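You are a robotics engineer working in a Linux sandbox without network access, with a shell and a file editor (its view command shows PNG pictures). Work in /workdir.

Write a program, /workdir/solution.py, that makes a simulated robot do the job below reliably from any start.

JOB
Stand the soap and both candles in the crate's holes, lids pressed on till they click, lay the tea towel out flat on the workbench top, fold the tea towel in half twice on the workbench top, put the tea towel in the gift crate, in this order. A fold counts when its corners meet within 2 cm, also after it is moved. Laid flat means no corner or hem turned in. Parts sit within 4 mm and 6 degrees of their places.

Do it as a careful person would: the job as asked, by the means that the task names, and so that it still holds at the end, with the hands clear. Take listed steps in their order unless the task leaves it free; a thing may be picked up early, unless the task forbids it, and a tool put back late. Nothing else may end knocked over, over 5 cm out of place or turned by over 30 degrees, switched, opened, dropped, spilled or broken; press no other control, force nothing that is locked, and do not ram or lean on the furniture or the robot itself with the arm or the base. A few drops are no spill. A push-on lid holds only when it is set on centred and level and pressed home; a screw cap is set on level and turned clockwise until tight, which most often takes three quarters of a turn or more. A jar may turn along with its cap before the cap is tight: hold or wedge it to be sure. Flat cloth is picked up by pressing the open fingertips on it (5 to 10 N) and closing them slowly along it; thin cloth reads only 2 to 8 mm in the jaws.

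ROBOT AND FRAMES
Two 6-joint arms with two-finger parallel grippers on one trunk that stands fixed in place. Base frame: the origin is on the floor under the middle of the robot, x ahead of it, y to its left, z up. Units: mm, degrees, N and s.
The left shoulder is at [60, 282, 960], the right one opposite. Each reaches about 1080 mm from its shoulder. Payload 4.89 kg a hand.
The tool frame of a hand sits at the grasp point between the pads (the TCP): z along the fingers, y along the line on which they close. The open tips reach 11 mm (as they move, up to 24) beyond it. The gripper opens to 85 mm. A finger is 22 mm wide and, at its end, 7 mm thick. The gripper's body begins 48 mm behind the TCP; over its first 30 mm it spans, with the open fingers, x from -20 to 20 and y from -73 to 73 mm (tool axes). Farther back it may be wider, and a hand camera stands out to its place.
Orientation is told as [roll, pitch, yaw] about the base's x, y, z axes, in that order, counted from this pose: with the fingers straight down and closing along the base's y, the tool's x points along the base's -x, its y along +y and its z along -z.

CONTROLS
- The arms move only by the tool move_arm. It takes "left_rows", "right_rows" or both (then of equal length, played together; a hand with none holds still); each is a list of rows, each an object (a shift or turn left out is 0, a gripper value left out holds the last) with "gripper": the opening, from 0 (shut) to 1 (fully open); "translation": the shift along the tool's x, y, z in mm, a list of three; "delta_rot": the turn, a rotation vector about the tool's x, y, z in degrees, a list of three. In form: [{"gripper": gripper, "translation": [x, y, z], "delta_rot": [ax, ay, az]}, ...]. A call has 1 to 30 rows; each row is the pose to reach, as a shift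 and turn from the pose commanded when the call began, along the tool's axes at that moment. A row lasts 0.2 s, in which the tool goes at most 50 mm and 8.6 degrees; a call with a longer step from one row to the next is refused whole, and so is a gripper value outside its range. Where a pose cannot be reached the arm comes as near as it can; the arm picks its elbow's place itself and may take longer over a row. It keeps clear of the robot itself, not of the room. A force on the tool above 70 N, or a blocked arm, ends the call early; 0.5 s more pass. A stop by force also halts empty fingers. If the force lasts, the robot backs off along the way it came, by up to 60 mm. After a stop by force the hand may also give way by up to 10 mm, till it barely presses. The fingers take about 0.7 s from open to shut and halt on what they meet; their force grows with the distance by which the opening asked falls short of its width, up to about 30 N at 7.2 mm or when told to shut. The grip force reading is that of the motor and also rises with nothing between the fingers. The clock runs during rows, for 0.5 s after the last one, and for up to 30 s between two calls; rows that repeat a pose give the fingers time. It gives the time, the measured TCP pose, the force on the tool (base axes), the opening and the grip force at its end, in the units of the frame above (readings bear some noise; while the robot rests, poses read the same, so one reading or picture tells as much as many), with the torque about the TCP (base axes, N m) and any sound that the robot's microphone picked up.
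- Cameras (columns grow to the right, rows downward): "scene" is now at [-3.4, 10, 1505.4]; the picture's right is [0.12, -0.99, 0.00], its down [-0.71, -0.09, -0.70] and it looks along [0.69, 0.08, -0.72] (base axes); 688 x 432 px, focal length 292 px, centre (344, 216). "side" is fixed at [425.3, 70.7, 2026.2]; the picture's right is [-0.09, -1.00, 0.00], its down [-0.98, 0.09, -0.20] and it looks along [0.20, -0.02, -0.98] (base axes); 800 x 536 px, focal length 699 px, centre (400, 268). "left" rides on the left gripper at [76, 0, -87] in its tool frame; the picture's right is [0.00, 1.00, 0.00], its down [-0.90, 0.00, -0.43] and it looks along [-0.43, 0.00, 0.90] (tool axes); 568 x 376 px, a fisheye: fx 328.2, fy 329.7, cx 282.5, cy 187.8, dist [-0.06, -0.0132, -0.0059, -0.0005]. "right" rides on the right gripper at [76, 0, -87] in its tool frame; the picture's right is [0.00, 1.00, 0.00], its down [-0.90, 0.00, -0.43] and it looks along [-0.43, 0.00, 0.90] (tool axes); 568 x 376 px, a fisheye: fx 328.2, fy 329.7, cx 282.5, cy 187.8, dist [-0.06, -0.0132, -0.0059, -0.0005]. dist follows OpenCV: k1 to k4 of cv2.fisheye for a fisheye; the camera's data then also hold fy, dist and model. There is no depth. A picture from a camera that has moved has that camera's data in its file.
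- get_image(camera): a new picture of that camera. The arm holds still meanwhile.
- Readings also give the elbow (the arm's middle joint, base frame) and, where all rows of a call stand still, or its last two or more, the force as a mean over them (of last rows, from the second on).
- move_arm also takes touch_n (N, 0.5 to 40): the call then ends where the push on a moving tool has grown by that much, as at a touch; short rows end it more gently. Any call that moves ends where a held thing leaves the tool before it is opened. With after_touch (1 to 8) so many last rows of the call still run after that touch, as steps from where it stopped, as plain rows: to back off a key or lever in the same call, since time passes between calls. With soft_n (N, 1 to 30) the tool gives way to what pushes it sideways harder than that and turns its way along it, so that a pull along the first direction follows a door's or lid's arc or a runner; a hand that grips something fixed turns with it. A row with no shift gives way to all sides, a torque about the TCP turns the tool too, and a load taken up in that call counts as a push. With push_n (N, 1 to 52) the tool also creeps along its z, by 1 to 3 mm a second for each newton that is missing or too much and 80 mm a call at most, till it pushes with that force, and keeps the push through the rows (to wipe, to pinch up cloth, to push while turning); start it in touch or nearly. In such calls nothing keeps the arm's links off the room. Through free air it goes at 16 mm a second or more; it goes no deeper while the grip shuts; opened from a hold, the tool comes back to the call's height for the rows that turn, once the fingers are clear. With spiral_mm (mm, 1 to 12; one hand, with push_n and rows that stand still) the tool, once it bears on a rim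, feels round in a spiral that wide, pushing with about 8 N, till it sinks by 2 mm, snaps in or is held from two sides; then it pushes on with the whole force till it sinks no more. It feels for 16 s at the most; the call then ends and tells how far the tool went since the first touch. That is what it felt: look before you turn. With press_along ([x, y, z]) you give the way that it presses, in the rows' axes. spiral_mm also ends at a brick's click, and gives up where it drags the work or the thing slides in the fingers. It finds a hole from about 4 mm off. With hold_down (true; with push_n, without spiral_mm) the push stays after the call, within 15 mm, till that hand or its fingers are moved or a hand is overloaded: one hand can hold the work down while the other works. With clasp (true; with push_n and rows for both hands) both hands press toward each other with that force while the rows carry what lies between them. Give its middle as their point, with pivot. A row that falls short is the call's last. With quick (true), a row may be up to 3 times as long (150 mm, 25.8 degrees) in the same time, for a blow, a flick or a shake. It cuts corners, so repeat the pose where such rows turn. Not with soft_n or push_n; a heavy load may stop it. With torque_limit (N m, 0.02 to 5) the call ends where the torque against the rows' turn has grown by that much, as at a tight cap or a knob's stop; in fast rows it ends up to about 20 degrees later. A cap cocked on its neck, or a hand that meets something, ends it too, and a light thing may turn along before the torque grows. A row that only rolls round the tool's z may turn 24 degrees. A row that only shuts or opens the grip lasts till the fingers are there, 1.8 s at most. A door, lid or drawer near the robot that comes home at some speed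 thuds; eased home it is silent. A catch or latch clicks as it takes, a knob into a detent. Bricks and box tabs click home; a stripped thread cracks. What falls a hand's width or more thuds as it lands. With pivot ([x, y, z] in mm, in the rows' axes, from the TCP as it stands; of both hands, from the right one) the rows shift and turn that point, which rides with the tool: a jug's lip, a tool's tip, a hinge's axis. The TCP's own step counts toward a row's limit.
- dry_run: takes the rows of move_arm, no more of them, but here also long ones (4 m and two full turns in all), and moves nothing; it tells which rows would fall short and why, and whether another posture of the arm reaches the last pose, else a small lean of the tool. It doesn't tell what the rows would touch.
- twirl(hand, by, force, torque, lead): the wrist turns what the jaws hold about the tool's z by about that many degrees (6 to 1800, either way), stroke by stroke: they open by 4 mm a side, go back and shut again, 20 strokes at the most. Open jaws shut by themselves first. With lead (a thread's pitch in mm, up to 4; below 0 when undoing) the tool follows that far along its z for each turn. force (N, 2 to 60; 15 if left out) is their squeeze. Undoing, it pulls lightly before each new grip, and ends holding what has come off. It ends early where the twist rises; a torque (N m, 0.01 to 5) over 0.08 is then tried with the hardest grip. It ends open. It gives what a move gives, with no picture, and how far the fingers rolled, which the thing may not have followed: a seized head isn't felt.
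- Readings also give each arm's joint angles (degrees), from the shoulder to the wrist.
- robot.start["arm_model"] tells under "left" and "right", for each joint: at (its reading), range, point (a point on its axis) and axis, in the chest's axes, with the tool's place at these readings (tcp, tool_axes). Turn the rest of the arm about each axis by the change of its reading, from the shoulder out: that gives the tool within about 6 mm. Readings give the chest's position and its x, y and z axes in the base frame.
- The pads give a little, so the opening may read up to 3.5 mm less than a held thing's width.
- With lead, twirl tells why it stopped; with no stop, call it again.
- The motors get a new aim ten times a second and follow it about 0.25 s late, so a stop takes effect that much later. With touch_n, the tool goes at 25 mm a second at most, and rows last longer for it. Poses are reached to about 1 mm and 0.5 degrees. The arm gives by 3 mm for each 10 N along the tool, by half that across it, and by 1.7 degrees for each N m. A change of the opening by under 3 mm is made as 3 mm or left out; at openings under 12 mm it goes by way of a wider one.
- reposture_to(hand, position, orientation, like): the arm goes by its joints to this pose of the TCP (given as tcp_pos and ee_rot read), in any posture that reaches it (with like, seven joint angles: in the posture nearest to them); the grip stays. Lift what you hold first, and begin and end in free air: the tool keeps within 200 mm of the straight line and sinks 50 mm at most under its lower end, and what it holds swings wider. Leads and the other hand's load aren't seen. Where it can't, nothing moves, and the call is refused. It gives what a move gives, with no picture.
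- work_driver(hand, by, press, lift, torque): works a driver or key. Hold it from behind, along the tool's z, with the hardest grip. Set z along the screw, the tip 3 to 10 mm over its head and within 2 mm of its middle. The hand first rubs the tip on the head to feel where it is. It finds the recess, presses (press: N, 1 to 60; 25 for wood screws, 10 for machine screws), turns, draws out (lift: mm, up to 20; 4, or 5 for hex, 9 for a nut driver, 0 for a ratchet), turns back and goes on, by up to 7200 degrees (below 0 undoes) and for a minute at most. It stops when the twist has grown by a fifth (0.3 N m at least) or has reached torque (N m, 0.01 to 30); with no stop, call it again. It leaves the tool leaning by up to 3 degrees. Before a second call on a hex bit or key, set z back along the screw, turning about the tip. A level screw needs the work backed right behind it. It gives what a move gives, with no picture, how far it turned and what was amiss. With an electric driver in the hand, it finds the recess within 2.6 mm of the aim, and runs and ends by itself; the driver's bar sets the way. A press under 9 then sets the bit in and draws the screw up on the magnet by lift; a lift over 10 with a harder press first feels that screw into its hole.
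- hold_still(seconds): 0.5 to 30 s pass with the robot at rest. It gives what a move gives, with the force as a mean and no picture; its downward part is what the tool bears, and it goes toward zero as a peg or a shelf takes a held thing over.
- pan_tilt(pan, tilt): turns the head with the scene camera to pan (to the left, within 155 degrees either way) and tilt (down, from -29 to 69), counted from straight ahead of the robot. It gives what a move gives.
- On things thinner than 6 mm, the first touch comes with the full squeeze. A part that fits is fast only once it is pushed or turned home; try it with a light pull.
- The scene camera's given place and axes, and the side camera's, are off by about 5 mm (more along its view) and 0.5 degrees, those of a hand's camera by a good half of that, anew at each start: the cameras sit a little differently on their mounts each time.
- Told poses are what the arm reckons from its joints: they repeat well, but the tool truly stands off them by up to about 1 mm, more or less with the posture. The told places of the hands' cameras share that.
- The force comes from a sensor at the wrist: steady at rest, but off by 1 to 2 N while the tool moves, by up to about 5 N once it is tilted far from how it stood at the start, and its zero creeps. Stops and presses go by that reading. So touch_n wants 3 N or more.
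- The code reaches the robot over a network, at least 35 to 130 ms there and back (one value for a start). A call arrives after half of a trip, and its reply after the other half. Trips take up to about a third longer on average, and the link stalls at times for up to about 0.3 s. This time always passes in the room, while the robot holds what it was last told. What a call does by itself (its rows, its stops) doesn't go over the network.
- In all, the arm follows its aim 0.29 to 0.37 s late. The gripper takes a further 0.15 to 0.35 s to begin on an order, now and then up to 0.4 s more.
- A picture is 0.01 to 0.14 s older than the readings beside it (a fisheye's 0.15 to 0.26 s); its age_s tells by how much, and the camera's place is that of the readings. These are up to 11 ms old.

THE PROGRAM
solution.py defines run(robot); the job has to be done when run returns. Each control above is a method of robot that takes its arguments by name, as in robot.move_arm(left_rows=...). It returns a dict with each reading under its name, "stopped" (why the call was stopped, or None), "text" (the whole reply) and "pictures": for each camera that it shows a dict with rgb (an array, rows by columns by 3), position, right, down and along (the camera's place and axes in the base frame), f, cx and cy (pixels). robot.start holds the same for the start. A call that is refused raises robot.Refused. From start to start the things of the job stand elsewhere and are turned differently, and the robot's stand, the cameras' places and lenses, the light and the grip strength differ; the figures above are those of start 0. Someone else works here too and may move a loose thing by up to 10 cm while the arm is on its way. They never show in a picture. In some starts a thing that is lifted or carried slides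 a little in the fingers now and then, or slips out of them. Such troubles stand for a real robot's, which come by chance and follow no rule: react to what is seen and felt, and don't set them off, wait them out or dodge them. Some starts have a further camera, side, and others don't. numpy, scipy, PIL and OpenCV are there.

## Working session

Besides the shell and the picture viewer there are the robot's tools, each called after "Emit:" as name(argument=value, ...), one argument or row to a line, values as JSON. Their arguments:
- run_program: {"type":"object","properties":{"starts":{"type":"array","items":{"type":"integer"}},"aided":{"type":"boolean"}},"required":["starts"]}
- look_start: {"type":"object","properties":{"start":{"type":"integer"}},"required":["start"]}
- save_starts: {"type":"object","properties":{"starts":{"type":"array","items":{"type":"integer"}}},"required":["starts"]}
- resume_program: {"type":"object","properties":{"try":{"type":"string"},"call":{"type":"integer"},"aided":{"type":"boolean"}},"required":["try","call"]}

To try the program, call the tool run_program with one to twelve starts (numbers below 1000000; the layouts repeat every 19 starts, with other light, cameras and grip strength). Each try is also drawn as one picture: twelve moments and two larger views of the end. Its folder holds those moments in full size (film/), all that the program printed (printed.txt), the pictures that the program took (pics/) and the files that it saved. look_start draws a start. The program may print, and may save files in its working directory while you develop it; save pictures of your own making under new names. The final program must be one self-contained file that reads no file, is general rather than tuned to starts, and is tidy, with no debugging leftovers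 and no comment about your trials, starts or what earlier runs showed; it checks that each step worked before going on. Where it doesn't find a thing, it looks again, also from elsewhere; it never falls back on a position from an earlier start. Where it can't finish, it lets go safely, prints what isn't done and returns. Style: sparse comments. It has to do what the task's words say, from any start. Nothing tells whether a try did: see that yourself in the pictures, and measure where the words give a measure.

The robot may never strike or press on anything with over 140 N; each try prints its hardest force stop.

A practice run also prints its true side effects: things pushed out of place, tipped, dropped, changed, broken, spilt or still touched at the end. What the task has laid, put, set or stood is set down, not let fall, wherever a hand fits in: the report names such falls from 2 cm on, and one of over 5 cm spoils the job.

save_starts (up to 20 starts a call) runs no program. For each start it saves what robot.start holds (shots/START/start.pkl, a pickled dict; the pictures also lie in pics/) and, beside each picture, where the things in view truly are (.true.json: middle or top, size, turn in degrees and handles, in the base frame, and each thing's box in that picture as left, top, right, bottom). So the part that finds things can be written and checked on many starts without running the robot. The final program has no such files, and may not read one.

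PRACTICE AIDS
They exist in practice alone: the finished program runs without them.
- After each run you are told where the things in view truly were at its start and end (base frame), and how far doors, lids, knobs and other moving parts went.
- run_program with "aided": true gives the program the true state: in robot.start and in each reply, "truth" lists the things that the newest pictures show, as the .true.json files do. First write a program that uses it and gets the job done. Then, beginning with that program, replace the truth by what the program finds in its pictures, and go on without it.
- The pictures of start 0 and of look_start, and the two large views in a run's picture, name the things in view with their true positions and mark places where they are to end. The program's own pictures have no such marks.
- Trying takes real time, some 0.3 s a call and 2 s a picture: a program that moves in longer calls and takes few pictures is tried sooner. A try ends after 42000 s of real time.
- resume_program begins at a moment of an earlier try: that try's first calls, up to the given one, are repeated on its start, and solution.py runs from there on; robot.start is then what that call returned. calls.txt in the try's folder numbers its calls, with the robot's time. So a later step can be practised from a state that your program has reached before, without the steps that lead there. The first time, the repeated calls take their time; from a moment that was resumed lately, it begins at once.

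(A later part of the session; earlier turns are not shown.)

View /workdir/viz/m1.png

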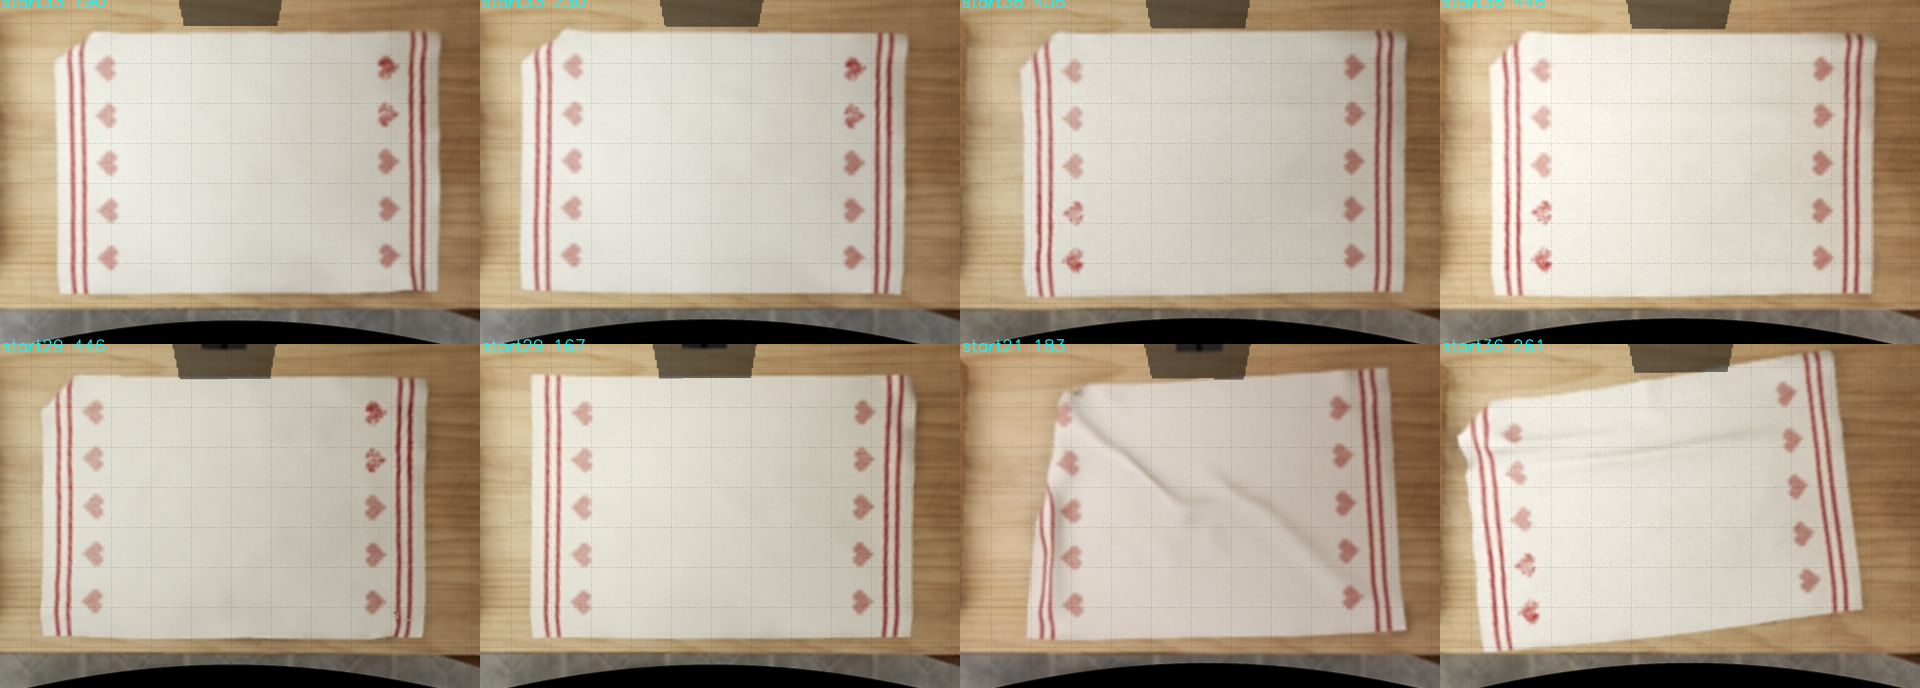

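View /workdir/viz/m.png

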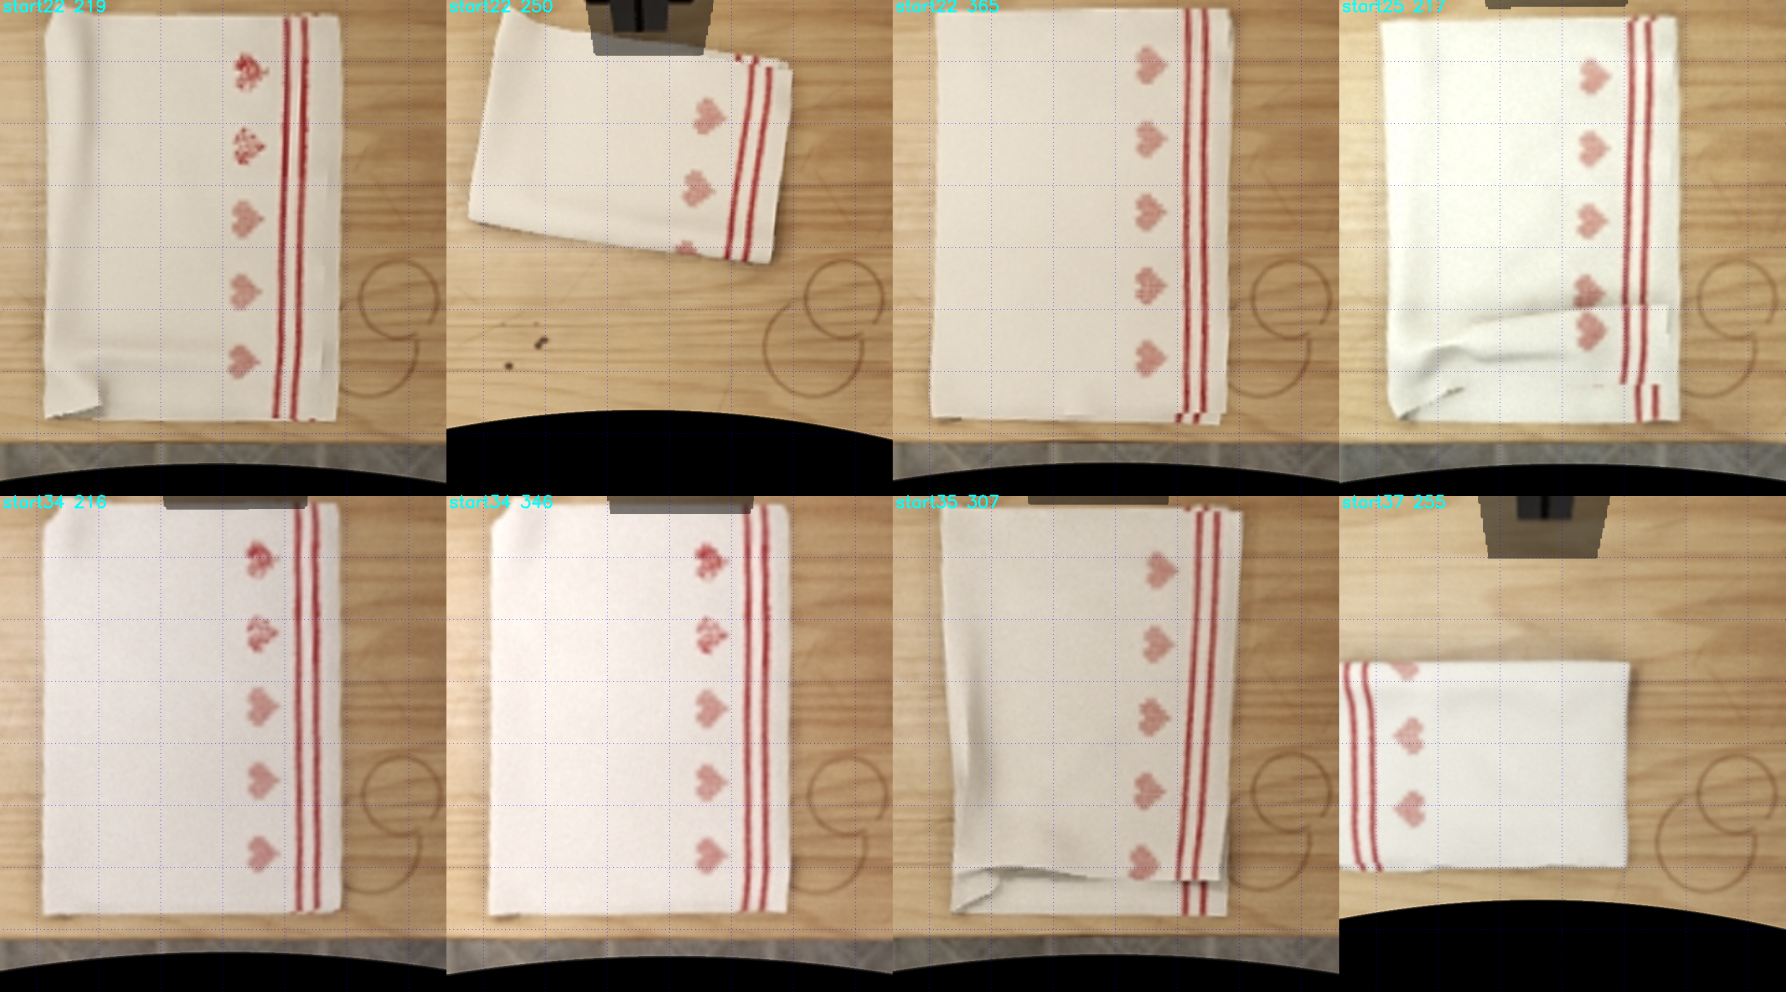

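```bash
cd /workdir; wc -l src/*; cat src/a_geom.py src/b_motion.py
```

```text
    86 src/a_geom.py
   310 src/b_motion.py
   165 src/c_camera.py
   318 src/d_sight.py
   477 src/e_parts.py
   270 src/f_cloth.py
   399 src/g_towel.py
   310 src/h_fold.py
    76 src/z_main.py
  2411 total
import contextlib
import copy
import dataclasses
import itertools
import math

import cv2
import numpy as np
from scipy import ndimage, optimize
from scipy.spatial.transform import Rotation

HANDS = ("left", "right")
SIDE = {"left": 1.0, "right": -1.0}
OTHER = {"left": "right", "right": "left"}
UP = np.array([0.0, 0.0, 1.0])
FINGERS_DOWN = np.diag([-1.0, 1.0, -1.0])
FULL_GAP = 85.0
GRIP = 20.0
BENCH_TOP = 740.0
TIME_LIMIT = 1150.0
CAMERA_AT = np.array([76.0, 0.0, -87.0])
CAMERA_AXIS = np.array([-0.4307, 0.0, 0.9025])


class Trouble(Exception):
    """A step did not work."""


def unit(v):
    v = np.asarray(v, float)
    return v / max(np.linalg.norm(v), 1e-9)


def dist(a, b):
    return float(np.linalg.norm(np.asarray(a, float) - np.asarray(b, float)))


def heading(deg):
    return np.array([math.cos(math.radians(deg)), math.sin(math.radians(deg))])


def bearing(v):
    return math.degrees(math.atan2(v[1], v[0]))


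def wrap(deg, period=360.0):
    return (deg + period / 2) % period - period / 2


def normal(v):
    return np.array([-v[1], v[0]])


def at(xy, z):
    return np.array([xy[0], xy[1], z], float)


def turned(axis, deg):
    return Rotation.from_rotvec(unit(axis) * math.radians(deg)).as_matrix()


def tool(yaw=0.0, pitch=0.0, roll=0.0):
    """Fingers down; pitch swings them toward heading(yaw), roll to the left of it."""
    return Rotation.from_euler("ZYX", [yaw, -pitch, roll], degrees=True).as_matrix() @ FINGERS_DOWN


def stood_up(r):
    """The nearest turn of the hand with the fingers straight down."""
    axis = np.cross(r[:, 2], -UP)
    return turned(axis, math.degrees(math.atan2(np.linalg.norm(axis), -r[2, 2]))) @ r


def angle_between(r0, r1):
    return math.degrees(math.acos(np.clip((np.trace(r0.T @ r1) - 1) / 2, -1, 1)))


def tip_reach(gap):
    """How far the fingertips stand beyond the TCP at an opening."""
    return 24.0 - 57.0 * (1 - math.sqrt(1 - (max(gap / 2 - 5.5, 0) / 57.0) ** 2))


def tips_on(point, r, gap):
    """The TCP at which the lowest edge of the fingertips lies on a point."""
    return np.asarray(point, float) - tip_reach(gap) * r[:, 2] + 11 * r[:, 0] * np.clip(r[2, 0] / 0.15, -1, 1)


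# ---------------------------------------------------------------- arms

def arm_posture(hand, p, r):
    """For one or many poses: spheres that cover the arm, elbow up; the wrist's roll; whether it gets there."""
    s = SIDE[hand]
    x, y, z = np.moveaxis(r, -1, 0)
    wrist = p - 242.0 * z
    base = np.array([60.0, 420.0 * s, 960.0]) + 0 * wrist
    d = wrist - base
    rho = np.hypot(d[..., :1], d[..., 1:2])
    phi = np.arctan2(d[..., 1:2], d[..., :1]) + s * np.arcsin(134.5 / np.maximum(rho, 135))
    ahead = np.concatenate([np.cos(phi), np.sin(phi), 0 * phi], -1)
    out = s * np.cross(UP, ahead)
    link = s * np.cross(z, out)
    size = np.linalg.norm(link, axis=-1, keepdims=True)
    link = link / np.maximum(size, 1e-6)
    knuckle = wrist - 100.0 * link
    run, rise = ((knuckle - base) * ahead).sum(-1, keepdims=True), (knuckle - base)[..., 2:]
    c = (run ** 2 + rise ** 2 - 425.0 ** 2 - 392.2 ** 2) / (2 * 425.0 * 392.2)
    lift = np.arctan2(rise, run) + np.arctan2(392.2 * np.sqrt(np.maximum(1 - c ** 2, 0)), 425.0 + 392.2 * c)
    elbow = base + 425.0 * (np.cos(lift) * ahead + np.sin(lift) * UP)
    spin = np.degrees(np.arctan2((np.cross(x, link) * z).sum(-1), -(link * x).sum(-1)))
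    links = [(base - 138 * out, elbow - 138 * out, 62, 9), (elbow - 158 * out, elbow - 7 * out, 65, 4),
             (elbow - 7 * out, knuckle + 127 * out, 45, 14), (knuckle + 148 * out, knuckle, 53, 6),
             (knuckle - 15 * link, wrist, 48, 5), (wrist - 15 * z, p - 130 * z, 46, 5),
             (p - 92 * z - 40 * y, p - 92 * z + 40 * y, 32, 5), (p - 62 * z - 52 * y, p - 62 * z + 52 * y, 21, 8),
             (p - 108 * z + 40 * x, p - 100 * z + 84 * x, 25, 4)]
    centres = np.concatenate([np.linspace(a, b, n, axis=-2) for a, b, _, n in links], -2)
    radii = np.concatenate([np.full(n, float(radius)) for _, _, radius, n in links])
    reached = ((rho > 170) & (size > 0.25) & (c > -0.9) & (c < 0.95))[..., 0] & (abs(spin) < 168)
    return centres, radii, spin, reached


def apart(centres, radii, others):
    """Least distance between two arms, from the middle of the forearms on."""
    centres, radii, others = centres[..., 19:, :], radii[19:], others[19:]
    squares = ((centres ** 2).sum(-1)[..., None] + (others ** 2).sum(-1) - 2 * centres @ others.T).clip(0)
    return (np.sqrt(squares) - radii[:, None] - radii).min((-1, -2)) - 15


class Bench:
    """The workbench and the furniture around it, as boxes along the base's axes."""

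    DEPTH, WIDTH = 459.0, 1180.0

    def __init__(self, front, right, top):
        self.front, self.right, self.top = front, right, top
        self.back, self.left = front + self.DEPTH, right + self.WIDTH
        self.ledge = front + 368
        f, r, l, z = front, right, self.left, top
        self.boxes = np.array([
            [f - 8, r - 10, z - 40, f + 600, l + 10, z],
            [f - 54, r - 900, 0, f + 600, r - 25, 2200],
            [f - 85, r - 900, 0, f, r - 150, 2200],
            [f - 50, l + 12, 0, f + 600, l + 130, 2400],
            [f + 368, r + 125, z, f + 600, l - 125, z + 115],
            [f + 390, r, z, f + 600, l, z + 230],
            [f + 420, r, z, f + 600, l, 2400],
            [f + 288, r + 80, z + 505, f + 600, l - 80, z + 900]])
        self.loose = []

    def gap(self, centres, radii):
        squares = np.inf
        for box in self.boxes:
            outside = np.maximum(np.maximum(box[:3] - centres, centres - box[3:]), 0)
            squares = np.minimum(squares, np.einsum("...i,...i", outside, outside))
        gaps = np.sqrt(squares)
        low = centres[..., 2] < self.top + 180
        for solid in self.loose if low.any() else ():
            gaps[low] = np.minimum(gaps[low], solid.gap(centres[low]))
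        return (gaps - radii).min(-1)


class Arms:
    """Moves the hands to poses in the base frame and keeps the arms off the furniture."""

    def __init__(self, robot):
        self.robot = robot
        self.state = robot.start
        self.bench = None
        self.mounts = {}
        self.clicks = 0

    def call(self, name, **arguments):
        try:
            self.state = getattr(self.robot, name)(**arguments)
        except self.robot.Refused as refusal:
            raise Trouble(f"{name} was refused: {refusal}") from refusal
        self.clicks += any(sound in str(self.state.get("heard")) for sound in ("snap", "click"))
        return self.state

    def pos(self, hand):
        return np.array(self.state[hand + "_tcp_pos"], float)

    def rot(self, hand):
        return Rotation.from_euler("xyz", self.state[hand + "_ee_rot"], degrees=True).as_matrix() @ FINGERS_DOWN

    def pose(self, hand):
        return self.pos(hand), self.rot(hand)

    def gap(self, hand):
        return float(self.state[hand + "_finger_gap"])

    def force(self, hand):
        return np.array(self.state[hand + "_wrist_force"], float)

    def room(self, hand, p, r, other=None):
        """For one or many poses: the arm's distance from the furniture, and from the other arm at its pose."""
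        centres, radii, _, reached = arm_posture(hand, p, r)
        least = self.bench.gap(centres, radii)
        if other is not None:
            least = np.minimum(least, apart(centres, radii, arm_posture(OTHER[hand], *other[:2])[0]))
        return np.where(reached, least, -1000.0)

    def clearance(self, poses):
        return min(float(self.room(hand, np.asarray(p, float), r, poses.get(OTHER[hand], self.pose(OTHER[hand]))))
                   for hand, (p, r, *_) in poses.items())

    def plan(self, waypoints, step=45.0, swing=8.0, start=None):
        """Rows of poses through waypoints, each a dict of hand: (position, rotation[, gap])."""
        hands = {hand for w in waypoints for hand in w}
        now = {hand: (start[hand][:2] if start and hand in start else self.pose(hand)) for hand in hands}
        rows = []
        for w in waypoints:
            legs = {}
            for hand in hands:
                p0, r0 = now[hand]
                p1, r1, *gap = w.get(hand, now[hand])
                legs[hand] = (p0, np.asarray(p1, float), r0, *self.swing_and_spin(hand, p0, r0, p1, r1), gap)
                now[hand] = (np.asarray(p1, float), r1)
            n = max(max(dist(p0, p1) / step, math.hypot(np.linalg.norm(lean), spin) / swing)
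                    for p0, p1, _, lean, spin, _ in legs.values())
            n = max(1, math.ceil(n))
            for f in np.arange(1, n + 1) / n:
                rows.append({hand: (p0 + f * (p1 - p0),
                                    Rotation.from_rotvec(f * lean, degrees=True).as_matrix() @ r0
                                    @ turned(UP, f * spin), *gap)
                             for hand, (p0, p1, r0, lean, spin, gap) in legs.items()})
        return rows

    @staticmethod
    def swing_and_spin(hand, p0, r0, p1, r1):
        """Splits a turn into a lean of the fingers and a roll that stays in the wrist's range."""
        axis = np.cross(r0[:, 2], r1[:, 2])
        lean = unit(axis) * math.degrees(math.atan2(np.linalg.norm(axis), r0[:, 2] @ r1[:, 2]))
        rest = (Rotation.from_rotvec(lean, degrees=True).as_matrix() @ r0).T @ r1
        spin = math.degrees(math.atan2(rest[1, 0], rest[0, 0]))
        needed = arm_posture(hand, np.asarray(p1, float), r1)[2] - arm_posture(hand, p0, r0)[2]
        return lean, spin + 360 * round((needed - spin) / 360)

    def bend(self, rows, free_end=False):
        """Leans and turns the hands about their fingertips, as little as keeps the arms clear; None if nothing does."""
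        start = {hand: self.pose(hand) for hand in rows[0]}
        rows = [dict(row) for row in (start, *rows) for _ in range(2)]
        for hand in sorted(start, reverse=True):
            others = [self.pose(OTHER[hand]) if len(start) == 1 else row["right"] if hand == "left" else None
                      for row in rows]
            least = min(11.0, self.clearance({hand: start[hand]}) - 1)
            if not free_end:
                least = min(least, max(self.room(hand, *rows[-1][hand][:2], others[-1]) - 1, 0.0))
            for beam in (100, 900):
                path = self.lean_along(hand, [row[hand] for row in rows], others, least, beam, free_end)
                if path:
                    break
            else:
                return None
            for row, pose in zip(rows, path):
                row[hand] = (*pose, *row[hand][2:])
        return [row for last, row in zip([start, *rows], rows)
                if any(dist(last[hand][0], row[hand][0]) + angle_between(last[hand][1], row[hand][1]) > 0.1
                       for hand in row)] or rows[-1:]

    def lean_along(self, hand, poses, others, least, beam, free_end):
        """The cheapest walk over a lattice of leans and turns, a step at the most from pose to pose."""
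        shape, spacing = (15, 15, 7), np.array([8.0, 8.0, 15.0])
        cells = np.indices(shape).reshape(3, -1).T - np.array(shape) // 2
        turns = (Rotation.from_rotvec(cells * spacing * [1, 1, 0], degrees=True)
                 * Rotation.from_rotvec(cells * spacing * [0, 0, 1], degrees=True)).as_matrix()
        effort = np.linalg.norm(cells * spacing, axis=1)
        change = 14.0 * abs(np.indices((3, 3, 3)) - 1).sum(0)

        def leaned(pose, k):
            r = turns[k] @ pose[1]
            return pose[0] + GRIP * (pose[1][:, 2] - r[..., 2]), r

        totals = [np.where(effort == 0, 0.0, 1e9)]
        for pose, other in zip(poses, others):
            cost = effort + ndimage.grey_erosion(totals[-1].reshape(shape), structure=-change, mode="nearest").ravel()
            tried = np.argsort(cost)[:min(beam, (cost < 1e9).sum())]
            room = self.room(hand, *leaned(pose, tried), other)
            if not (room >= least).any():
                return None
            totals.append(np.full(len(cells), 1e9))
            totals[-1][tried] = np.where(room >= least, cost[tried] + 3 * (25 - room.clip(0, 25)), 1e9)
        k = np.argmin(totals[-1] if free_end else effort)
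        if totals[-1][k] >= 1e9:
            return None
        path = []
        for pose, total in zip(poses[::-1], totals[-2::-1]):
            path.append(leaned(pose, k))
            steps = abs(cells - cells[k])
            k = np.argmin(np.where(steps.max(1) <= 1, total + 14.0 * steps.sum(1), np.inf))
        return path[::-1]

    def play(self, rows, **options):
        """Plays rows of poses; returns why they were stopped, if they were."""
        for first in range(0, len(rows), 30):
            arguments = {}
            for hand in rows[0]:
                p0, r0 = self.pose(hand)
                arguments[hand + "_rows"] = []
                for row in rows[first:first + 30]:
                    p, r, *gap = row[hand]
                    entry = {"translation": (r0.T @ (p - p0)).tolist(),
                             "delta_rot": Rotation.from_matrix(r0.T @ r).as_rotvec(degrees=True).tolist()}
                    if gap:
                        entry["gripper"] = min(1.0, gap[0] / FULL_GAP)
                    arguments[hand + "_rows"].append(entry)
            stopped = self.call("move_arm", **arguments, **options)["stopped"]
            if stopped:
                return stopped
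            last = rows[first:first + 30][-1]
            if "push_n" not in options and any(dist(self.pos(hand), pose[0]) > 15 for hand, pose in last.items()):
                LOG("SHORT", [(self.pos(hand) - pose[0]).round().tolist() for hand, pose in last.items()], self.state["text"][-300:].replace("\n", " "))
                return "the arm fell short"
        return None

    def is_clear(self, rows, margin):
        ends = [self.clearance(poses) for poses in ({hand: self.pose(hand) for hand in rows[0]}, rows[-1])]
        least = min(margin, ends[0] - 1, max(ends[1] - 1, 0.0))
        return all(self.clearance(row) >= least for row in rows)

    def move(self, *waypoints, step=45.0, swing=8.0, settle=0, **options):
        rows = self.plan(waypoints, step, swing)
        if not self.is_clear(rows, 2.0):
            raise Trouble("the way is not clear")
        return self.play(rows + rows[-1:] * settle, **options)

    def route(self, goal, step=45.0):
        """Rows through free air to the poses, if need be by way of the open space over the bench's front."""
        bench = self.bench
        detours = [[]]
        for back, height, upright in ((130, 200, False), (130, 260, True), (20, 300, True), (-90, 330, True)):
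            legs = []
            for poses in ({hand: self.pose(hand) for hand in goal}, goal):
                legs.append({hand: ([min(p[0], bench.front + back), max(p[1], bench.right + 130) if upright else p[1],
                                     max(p[2], bench.top + height)], stood_up(r) if upright else r)
                             for hand, (p, r, *_) in poses.items()})
            detours += [legs[:1], legs[1:], legs]
        for margin in (16.0, 9.0):
            for detour in detours:
                rows = self.plan([*detour, goal], step)
                if self.is_clear(rows, margin):
                    return rows
        for detour in detours[0], detours[3]:
            rows = self.bend(self.plan([*detour, goal], step)) if self.clearance(goal) > 0 else None
            if rows is not None:
                return self.plan(rows, step)
        return None

    def travel(self, goal, step=45.0, settle=0):
        rows = self.route(goal, step)
        if rows is None:
            raise Trouble("no clear way was found")
        stopped = self.play(rows + rows[-1:] * settle)
        if stopped:
            raise Trouble(stopped)

    def lower(self, hand, by, touch, step=4.0, **options):
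        """Straight down, till the hand meets something; tells whether it did."""
        p, r = self.pose(hand)
        return self.play(self.plan([{hand: (p - by * UP, r)}], step), touch_n=touch, **options) is not None

    def press(self, hand, force, rows=6, **options):
        self.call("move_arm", **{hand + "_rows": [{}] * rows}, push_n=force,
                  press_along=(self.rot(hand).T @ -UP).tolist(), **options)

    def rise(self, hand, by, step=30.0):
        """Up, and toward the robot where the ledge is in the way."""
        p, r = self.pose(hand)
        for back in (0.0, 0.3, 0.7):
            rows = self.plan([{hand: (p + [-back * by, 0, by], r)}], step)
            if self.is_clear(rows, 2.0) and self.clearance(rows[-1]) > 0:
                return self.play(rows)
        return self.play(self.plan([{hand: (p - by * r[:, 2], r)}], step))

    def fingers(self, gaps, **options):
        """Plays finger openings, a list for each hand, with the hands where they are."""
        return self.call("move_arm", **{hand + "_rows": [{"gripper": min(1.0, float(g) / FULL_GAP)} for g in gs]
                                        for hand, gs in gaps.items()}, **options)["stopped"]

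    def shot(self, camera):
        data = self.robot.get_image(camera=camera)["pictures"][camera]
        return Shot(data, {hand: self.pose(hand) for hand in HANDS}, {hand: self.gap(hand) for hand in HANDS},
                    camera if camera in HANDS else None, self.mounts.get(camera))

    def look(self, hand, target, away, yaw=0.0, spread=45, gap=FULL_GAP, side=UP):
        """A picture of a point from that far away, from as nearly that side as the room allows."""
        sight = turned([0, 1, 0], 13 if gap < 40 else 0) @ CAMERA_AXIS
        turns = [(tool(yaw + dy, pitch, roll), abs(dy)) for dy in range(-spread, spread + 1, 15)
                 for pitch in (-22, -11, -2, 8, 18, 28) for roll in (0, -12, 12, -24, 24, -36, 36)]
        turns.sort(key=lambda turn: math.degrees(math.acos(-0.999 * unit(side) @ turn[0] @ sight)) + 0.3 * turn[1])
        for r, _ in turns:
            p = np.asarray(target, float) - r @ (CAMERA_AT + away * sight)
            if self.clearance({hand: (p, r)}) > 16 and self.route({hand: (p, r)}) is not None:
                self.travel({hand: (p, r, gap)}, settle=3 if abs(gap - self.gap(hand)) < 5 else 5)
                return self.shot(hand)
        return None
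```

```bash
cd /workdir; cat src/f_cloth.py src/z_main.py
```

```text
# ---------------------------------------------------------------- seeing the towel

TOWEL_LONG, TOWEL_SHORT = 478.0, 326.0
STRIPES = (17.5, 31.5)


class Corner:
    """A point of the outline. At a true corner, hem and edge lead along the short and the long side, straight for a run."""

    def __init__(self, tip, inward, hem=None, edge=None, run=0.0):
        self.tip, self.inward, self.hem, self.edge = tip, inward, hem, edge
        self.true, self.run = hem is not None, run

    def pinches(self):
        """The ways to pinch it, the better one first: the spot, where the cloth leads from it, and the opening."""
        across = [(self.tip + 38 * self.inward, self.inward, 55.0)]
        return [(self.tip + 18 * self.edge + 31 * self.hem, self.edge, 42.0)] + across if self.true else across


class Cloth:
    """The towel as one picture shows it on the bench."""

    def __init__(self, shot, bench):
        self.extent = (bench.front - 30, bench.right - 20), (bench.back, bench.left - 180), bench.top + 1
        view = self.view = TopView(shot, *self.extent)
        lean = (shot.origin[0] - view.x) / (shot.origin[2] - view.z)
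        past_ledge = view.x + np.maximum(85 * lean, 115 * lean)
        self.seen = (view.seen & (view.x > bench.front + 5) & (view.y > bench.right + 4)
                     & (past_ledge < bench.ledge - 3) & (view.x < bench.back - 35))
        logs = view.logs(0.9)
        r, g, b = np.moveaxis(logs, -1, 0)
        self.light = logs.mean(2)
        self.mask = self.segment(g - b, r - g)
        self.found = self.mask is not None
        self.outline, self.corners = np.zeros((0, 2)), []
        if not self.found:
            return
        self.red = (r - g) - np.median((r - g)[self.mask])
        self.area = float((self.mask & self.seen).sum())
        self.points = view.place(np.argwhere(self.mask)[::7])
        self.middle = self.points.mean(0)
        contour = max(cv2.findContours(self.mask.astype(np.uint8), cv2.RETR_EXTERNAL, cv2.CHAIN_APPROX_NONE)[0],
                      key=len)[:, 0, ::-1]
        self.trace(view.place(contour))
        self.corners = self.find_corners()

    def segment(self, yellow, red):
        """The towel is less yellow than the wood. The hands' cameras know it by its red print, the head's by its size."""
        if self.seen.sum() < 3000:
            return None
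        lit = opened(self.seen & (self.light > np.median(self.light[self.seen]) - 0.9), 1)
        smooth = cv2.medianBlur(yellow, 5)
        ink = cv2.morphologyEx(np.where(lit, red - yellow, np.float32(9)), cv2.MORPH_TOPHAT, disc(12))
        printed = opened(~grown(~lit, 2) & (ink > 0.2), 1)
        if self.view.shot.hand is None:
            printed |= opened(lit & (smooth < np.percentile(smooth[lit], 8)), 4)
        if printed.sum() < 100:
            return None
        beside = lit & grown(printed, 4)
        tan = smooth - local_mean(smooth, beside, 40)
        pale = opened(lit & (tan < 0.025), 2)
        seeds = 1 * ndimage.binary_propagation(pale & beside, mask=pale) + 2 * opened(lit & (tan > 0.17), 1)
        relief = np.where(lit, 60 + 400 * tan.clip(-0.1, 0.4), 255).astype(np.uint8)
        mask = lit & (cv2.watershed(np.dstack([relief] * 3), np.where(lit, seeds, 3).astype(np.int32)) == 1)
        for _ in range(2):
            core, wood = opened(mask, 3), lit & ~grown(opened(mask, 2), 4)
            if not core.any() or not wood.any():
                return None
            mask = lit & (yellow < 0.5 * (local_mean(yellow, core, 20) + local_mean(yellow, wood, 14)))
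        mask = opened(closed(mask | printed, 2), 1)
        labels, _ = ndimage.label(mask | closed(opened(mask, 3), 24) & ~self.seen)
        mask = ndimage.binary_fill_holes(labels == np.argmax(np.bincount(labels[printed])))
        return mask if mask.sum() > 1500 else None

    def trace(self, contour):
        """Keeps the outline with a point every millimetre, and which of it is really seen."""
        smooth = ndimage.gaussian_filter1d(contour, 1.0, axis=0, mode="wrap")
        loop = np.vstack([smooth, smooth[:1]])
        run = np.concatenate([[0], np.cumsum(np.linalg.norm(np.diff(loop, axis=0), axis=1))])
        self.outline = np.column_stack([np.interp(np.arange(0, run[-1], 1.0), run, loop[:, k]) for k in (0, 1)])
        self.real = self.view.sample(grown(~self.seen, 2), self.outline) < 0.5

    def print_middle(self):
        return self.view.place(np.argwhere(self.mask & (self.red > 0.5 * self.red[self.mask].max())).mean(0))

    def covers(self, xy):
        return self.view.sample(self.mask, xy) > 0.5

    def along(self, i, first, last):
        return (i + np.arange(first, last, 1 if last > first else -1)) % len(self.outline)

    def straight_run(self, i, way):
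        """How far the outline goes on from its point i without a kink or bend."""
        path = self.outline[self.along(i, way * 6, way * min(640, len(self.outline) // 2))]
        if len(path) < 40:
            return 0.0
        steps = path[24:] - path[:-24]
        course = np.unwrap(np.arctan2(steps[:, 1], steps[:, 0]))
        kink = np.concatenate([np.zeros(min(16, len(course))), abs(course[16:] - course[:-16])])
        bad = (abs(course - np.median(course[:40])) > 0.5) | (kink > 0.33)
        return dist(self.outline[i], path[(np.argmax(bad) if bad.any() else len(course) - 1) + 16])

    def stripe_score(self, tip, hem, edge):
        across = normal(hem) * np.sign(normal(hem) @ edge)
        offsets = np.arange(0, 46.0)
        skew = edge / max(edge @ across, 0.5)
        grid = tip + offsets[:, None, None] * skew + np.arange(5, 26.0, 2)[None, :, None] * hem
        profile = self.view.sample(np.where(self.mask, self.red, 0), grid).mean(1)
        best = 0.0
        for shift in np.arange(-4, 4.1, 1.0):
            for scale in (0.85, 1.0, 1.12):
                first, second, between, rim = np.interp(
                    shift + scale * np.array([*STRIPES, np.mean(STRIPES), 8.0]), offsets, profile)
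                best = max(best, min(first, second) - max(between, rim))
        return best

    def find_corners(self):
        p = self.outline
        if len(p) < 150:
            return []
        a, b = np.roll(p, 20, 0) - p, np.roll(p, -20, 0) - p
        angle = np.degrees(abs(np.arctan2(a[:, 0] * b[:, 1] - a[:, 1] * b[:, 0], (a * b).sum(1))))
        angle[~self.covers(p + 0.3 * (a + b))] = 180
        corners = []
        for i in np.flatnonzero((angle < 125) & (angle == ndimage.minimum_filter1d(angle, 41, mode="wrap"))):
            if not self.real[self.along(i, -26, 26)].all():
                continue
            sides = []
            for way in (1, -1):
                run = self.straight_run(i, way)
                middle, d = fit_line(p[self.along(i, way * 6, way * int(np.clip(run - 15, 28, 60)))])
                sides.append((middle, d * np.sign(d @ (middle - p[i])), run))
            (m1, d1, run1), (m2, d2, run2) = sides
            corner = Corner(p[i], unit(d1 + d2))
            if abs(d1 @ d2) < 0.45 and dist(crossing(m1, d1, m2, d2), p[i]) < 8:
                tip = crossing(m1, d1, m2, d2)
                one, two = self.stripe_score(tip, d1, d2), self.stripe_score(tip, d2, d1)
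                if max(one, two) > 0.08:
                    corner = Corner(tip, unit(d1 + d2), *((d1, d2) if one > two else (d2, d1)), min(run1, run2, 120))
            corners.append(corner)
        return corners

    def end_toward(self, way, within=15):
        """The corner, or else the point of the outline, that lies farthest in a direction."""
        tip = self.outline[np.argmax(np.where(self.real, self.outline @ way, -1e9))]
        return self.corner_near(tip, within)

    def corner_near(self, xy, within):
        """The nearest true corner, or else the nearest point of the outline."""
        near = [c for c in self.corners if c.true and dist(c.tip, xy) < within]
        tip = self.outline[np.argmin(np.linalg.norm(self.outline - xy, axis=1))]
        return min(near, key=lambda c: dist(c.tip, xy), default=self.rim_at(tip))

    def rim_at(self, tip):
        return Corner(tip, unit((self.points[np.linalg.norm(self.points - tip, axis=1) < 55] - tip).sum(0)))

    def edges_in(self, shot):
        """For the points of the outline that a later picture shows, whether there is still an edge, low or high."""
        out = normal((np.roll(self.outline, 5, 0) - np.roll(self.outline, -5, 0)).T).T
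        out *= 1 if self.covers(self.outline - out).mean() > 0.5 else -1
        pairs = np.array([self.outline - out, self.outline + out])
        edge, shown = False, self.real & (pairs[1, :, 0] > self.view.low[0] + 33)
        for height in (0, 14):
            view = TopView(shot, *self.extent[:2], self.view.z + height)
            logs = view.logs(1.5)
            lit = view.seen & (logs[..., 1] > np.median(logs[..., 1][view.seen]) - 0.9)
            inside, outside = view.sample(logs[..., 1] - logs[..., 2], pairs)
            edge, shown = edge | (outside > inside + 0.07), shown & (view.sample(lit, pairs) > 0.99).all(0)
        return edge[shown]

    def creased(self):
        """Whether a dark line runs across it, as along a flap that has fallen back."""
        light = ndimage.gaussian_filter1d(self.view.logs(1.0)[..., 0], 2.5, axis=1)
        dark = cv2.morphologyEx(light, cv2.MORPH_BLACKHAT, np.ones((11, 1), np.uint8))
        plain = ~(grown(self.red > 0.1, 7) | grown(~(self.mask & self.seen), 14))
        lines = (dark * plain).max(0)[plain.sum(0) > 60]
        LOG("creased", 1000 * np.percentile(lines, 60) if len(lines) else None)
        return len(lines) > 0 and np.percentile(lines, 60) > 0.035

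    def reaches_back(self, x, y, width):
        """Whether its back edge runs level and beyond x, wherever it is seen over that width about y."""
        rows = abs(self.view.x[:, 0] - x - 7) < 45
        clear = self.seen & (self.light > np.median(self.light[self.mask]) - 1.0)
        beyond = self.mask[rows][:, clear[rows].all(0) & (abs(self.view.y[0] - y) < width / 2)].sum(0) - 38
        LOG("open", len(beyond), np.percentile(beyond, [3, 97]) if len(beyond) else 0)
        return len(beyond) > 150 and max(0, np.percentile(beyond, 97) - 35) <= np.percentile(beyond, 3)

    def tips(self, y):
        """Where it reaches farthest to the front, on either side of y."""
        rim = self.outline[self.real]
        return {hand: rim[np.argmin(rim[:, 0] + 1000 * (SIDE[hand] * (rim[:, 1] - y) < 50))] for hand in HANDS}

    def upper_tip(self, tips):
        """Of two overlapping halves, the upper one's edge runs on past their notch as a faint dark line."""
        right, left = tips["right"], tips["left"]
        rim = self.outline[(self.outline[:, 1] >= right[1]) & (self.outline[:, 1] <= left[1])
                           & (self.outline[:, 0] < max(right[0], left[0]) + 120)]
        notch = max(rim, key=lambda p: (p - right) @ normal(right - left), default=right)
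        dark = cv2.morphologyEx(self.view.logs(1.0)[..., 0], cv2.MORPH_BLACKHAT, disc(5)).clip(0, 0.06)
        dark[grown(self.red > 0.1, 2) | grown(~(self.mask & self.seen), 4)] = 0

        def score(tip):
            ways = [heading(bearing(notch - tip) + turn) for turn in range(-14, 15, 2)]
            lines = [notch + off * normal(way) + np.arange(10, 150, 2)[:, None] * way for way in ways for off in range(-8, 9, 2)]
            return self.view.sample(dark, lines).mean(1).max() - 1e-4 * tip[0]

        return max(HANDS, key=lambda hand: score(tips[hand]))


class Frame:
    """The four straight sides that fit a cloth's outline; corners run front right, back right, back left, front left."""

    SIZES = (((317, 339), (469, 491)), ((324, 335), (235, 248)), ((158, 176), (235, 251)))

    def __init__(self, cloth):
        self.cloth = cloth
        seen = cloth.outline[cloth.real if cloth.real.sum() > 100 else slice(None)]
        corners = cv2.boxPoints(cv2.minAreaRect(cloth.outline.astype(np.float32))).astype(float)
        corners = np.array(sorted(corners, key=lambda c: bearing(c - corners.mean(0))))
        for reach in (22, 9, 4):
            lines = []
            for a, b in zip(corners, np.roll(corners, -1, 0)):
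                way = unit(b - a)
                near = seen[(abs((seen - a) @ normal(way)) < reach) & (abs((seen - (a + b) / 2) @ way) < dist(a, b) / 2 - 12)]
                lines.append(fit_line(near) if len(near) > 0.3 * dist(a, b) + 2 else (a, way))
            corners = np.array([crossing(*lines[k - 1], *lines[k]) for k in range(4)])
        self.corners = corners
        self.sides = np.linalg.norm(np.roll(corners, -1, 0) - corners, axis=1)
        self.skew = abs(dist(corners[0], corners[2]) - dist(corners[1], corners[3]))
        polygon = corners.astype(np.float32)
        self.stray = max(abs(cv2.pointPolygonTest(polygon, (float(x), float(y)), True)) for x, y in seen[::2])
        self.blunt = max(np.linalg.norm(seen - corner, axis=1).min() for corner in corners)

    def middle(self, side):
        """The middle of the right, back, left or front side."""
        return (self.corners[side] + self.corners[(side + 1) % 4]) / 2

    def yaw(self):
        """Which way it runs from right to left, going by its sides."""
        return bearing(self.middle(1) - self.middle(3)) + 90

    def shows(self, folds, slack=0.0):
        """Whether this is the towel folded that often, with no hem or corner turned in or standing out."""
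        LOG("frame", self.corners[0] - [self.cloth.view.low[0] + 30, self.cloth.view.low[1] + 20], self.sides, "skew", self.skew, "stray", self.stray, "blunt", self.blunt)
        least, most = np.tile(np.transpose(self.SIZES[folds]), 2)
        return ((least - slack < self.sides).all() and (self.sides < most + slack).all()
                and max(self.stray, self.blunt, self.skew / 2.5) < 7.5 + slack)


def hanging_end(shot, bench, grip):
    """The lowest point of the towel that hangs from a grip, seen against the wardrobe and the bench."""
    x, z = np.meshgrid(grip[0] + np.arange(-140, 140, 2.0), np.arange(bench.top + 6, grip[2] - 150, 2.0))
    points = np.dstack([x, np.full_like(x, grip[1]), z])
    uv = shot.pixels(points).astype(np.float32)
    ray = points - shot.origin
    reach = np.minimum((bench.right - 25 - grip[1]) / ray[..., 1], (bench.top - z) / np.minimum(ray[..., 2], -1e-6))
    behind = x + reach * ray[..., 0]
    seen = ((cv2.remap(shot.clear().astype(np.uint8), uv, None, cv2.INTER_NEAREST) > 0)
            & (behind > bench.front) & (behind < bench.ledge))
    _, g, b = np.moveaxis(np.log(cv2.blur(cv2.remap(shot.rgb, uv, None, cv2.INTER_LINEAR), (3, 3)) + 6.0), -1, 0)
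    if seen.sum() < 3000:
        return None
    white, wood = np.percentile((g - b)[seen], [1.5, 70])
    labels, count = ndimage.label(opened(seen & (g - b < white + 0.45 * (wood - white)), 1))
    if not count or wood - white < 0.12:
        return None
    towel = points[labels == 1 + np.argmax(np.bincount(labels.ravel())[1:])]
    return towel[np.argmin(towel[:, 2])]


# ---------------------------------------------------------------- the job

class Job:
    STEPS = ["lay the towel out flat", "fold the towel once", "fold the towel again", "put the towel in the crate"]

    def __init__(self, arms):
        self.arms, self.packer = arms, Packer(arms)
        self.spreader = self.folder = self.home = None
        self.done = 0

    def put_down(self):
        for hands in filter(None, (self.spreader, self.folder)):
            hands.put_down(*hands.held)

    def fold_towel(self):
        """Takes the steps in turn, each from a look that shows the last one done."""
        folder, self.done = self.folder, 0
        self.packer.park("right")
        self.packer.look_at_crate()
        self.packer.make_room(640)
        LOG("STATE", keep(self.arms, self.packer, home=[*self.home.xy.round(1).tolist(), round(float(self.home.yaw), 1)]))
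        frame = self.spreader.spread()
        for folds, step in enumerate((folder.fold_once, folder.fold_again, folder.put_in_crate)):
            self.done = folds + 1
            for last in (False, False, True):
                try:
                    step(frame)
                    break
                except Trouble:
                    if last:
                        raise
                    self.put_down()
                    frame = folder.folded(folds)
            if folds < 2:
                frame = folder.folded(folds + 1)

    def do(self):
        packer = self.packer
        packer.find_room()
        packer.pack()
        packer.look_at_crate()
        self.home = packer.crate
        self.spreader, self.folder = Spreader(self.arms, packer), Folder(self.arms, packer)
        for _ in range(8):
            try:
                self.fold_towel()
            except Trouble:
                self.put_down()
            cloth = self.folder.seen_in_crate()
            if cloth and self.done == 3 and self.folder.is_packed(cloth):
                self.done = 4
                return
            if self.arms.state["t"] > TIME_LIMIT:
                raise Trouble("the time is up")
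            self.folder.slack += 0.7
            if cloth:
                self.folder.take_out(cloth)

    def tidy_up(self):
        self.put_down()
        if self.home:
            self.packer.park("right")
            self.packer.slide_crate(self.home, 10)
        if self.arms.bench:
            self.packer.park("left")


def run(robot):
    job = Job(Arms(robot))
    for step in (job.do, job.tidy_up):
        try:
            step()
        except Trouble as trouble:
            print("Stopped:", trouble)
    for item in job.packer.undone() + job.STEPS[job.done:]:
        print("Not done:", item)
```

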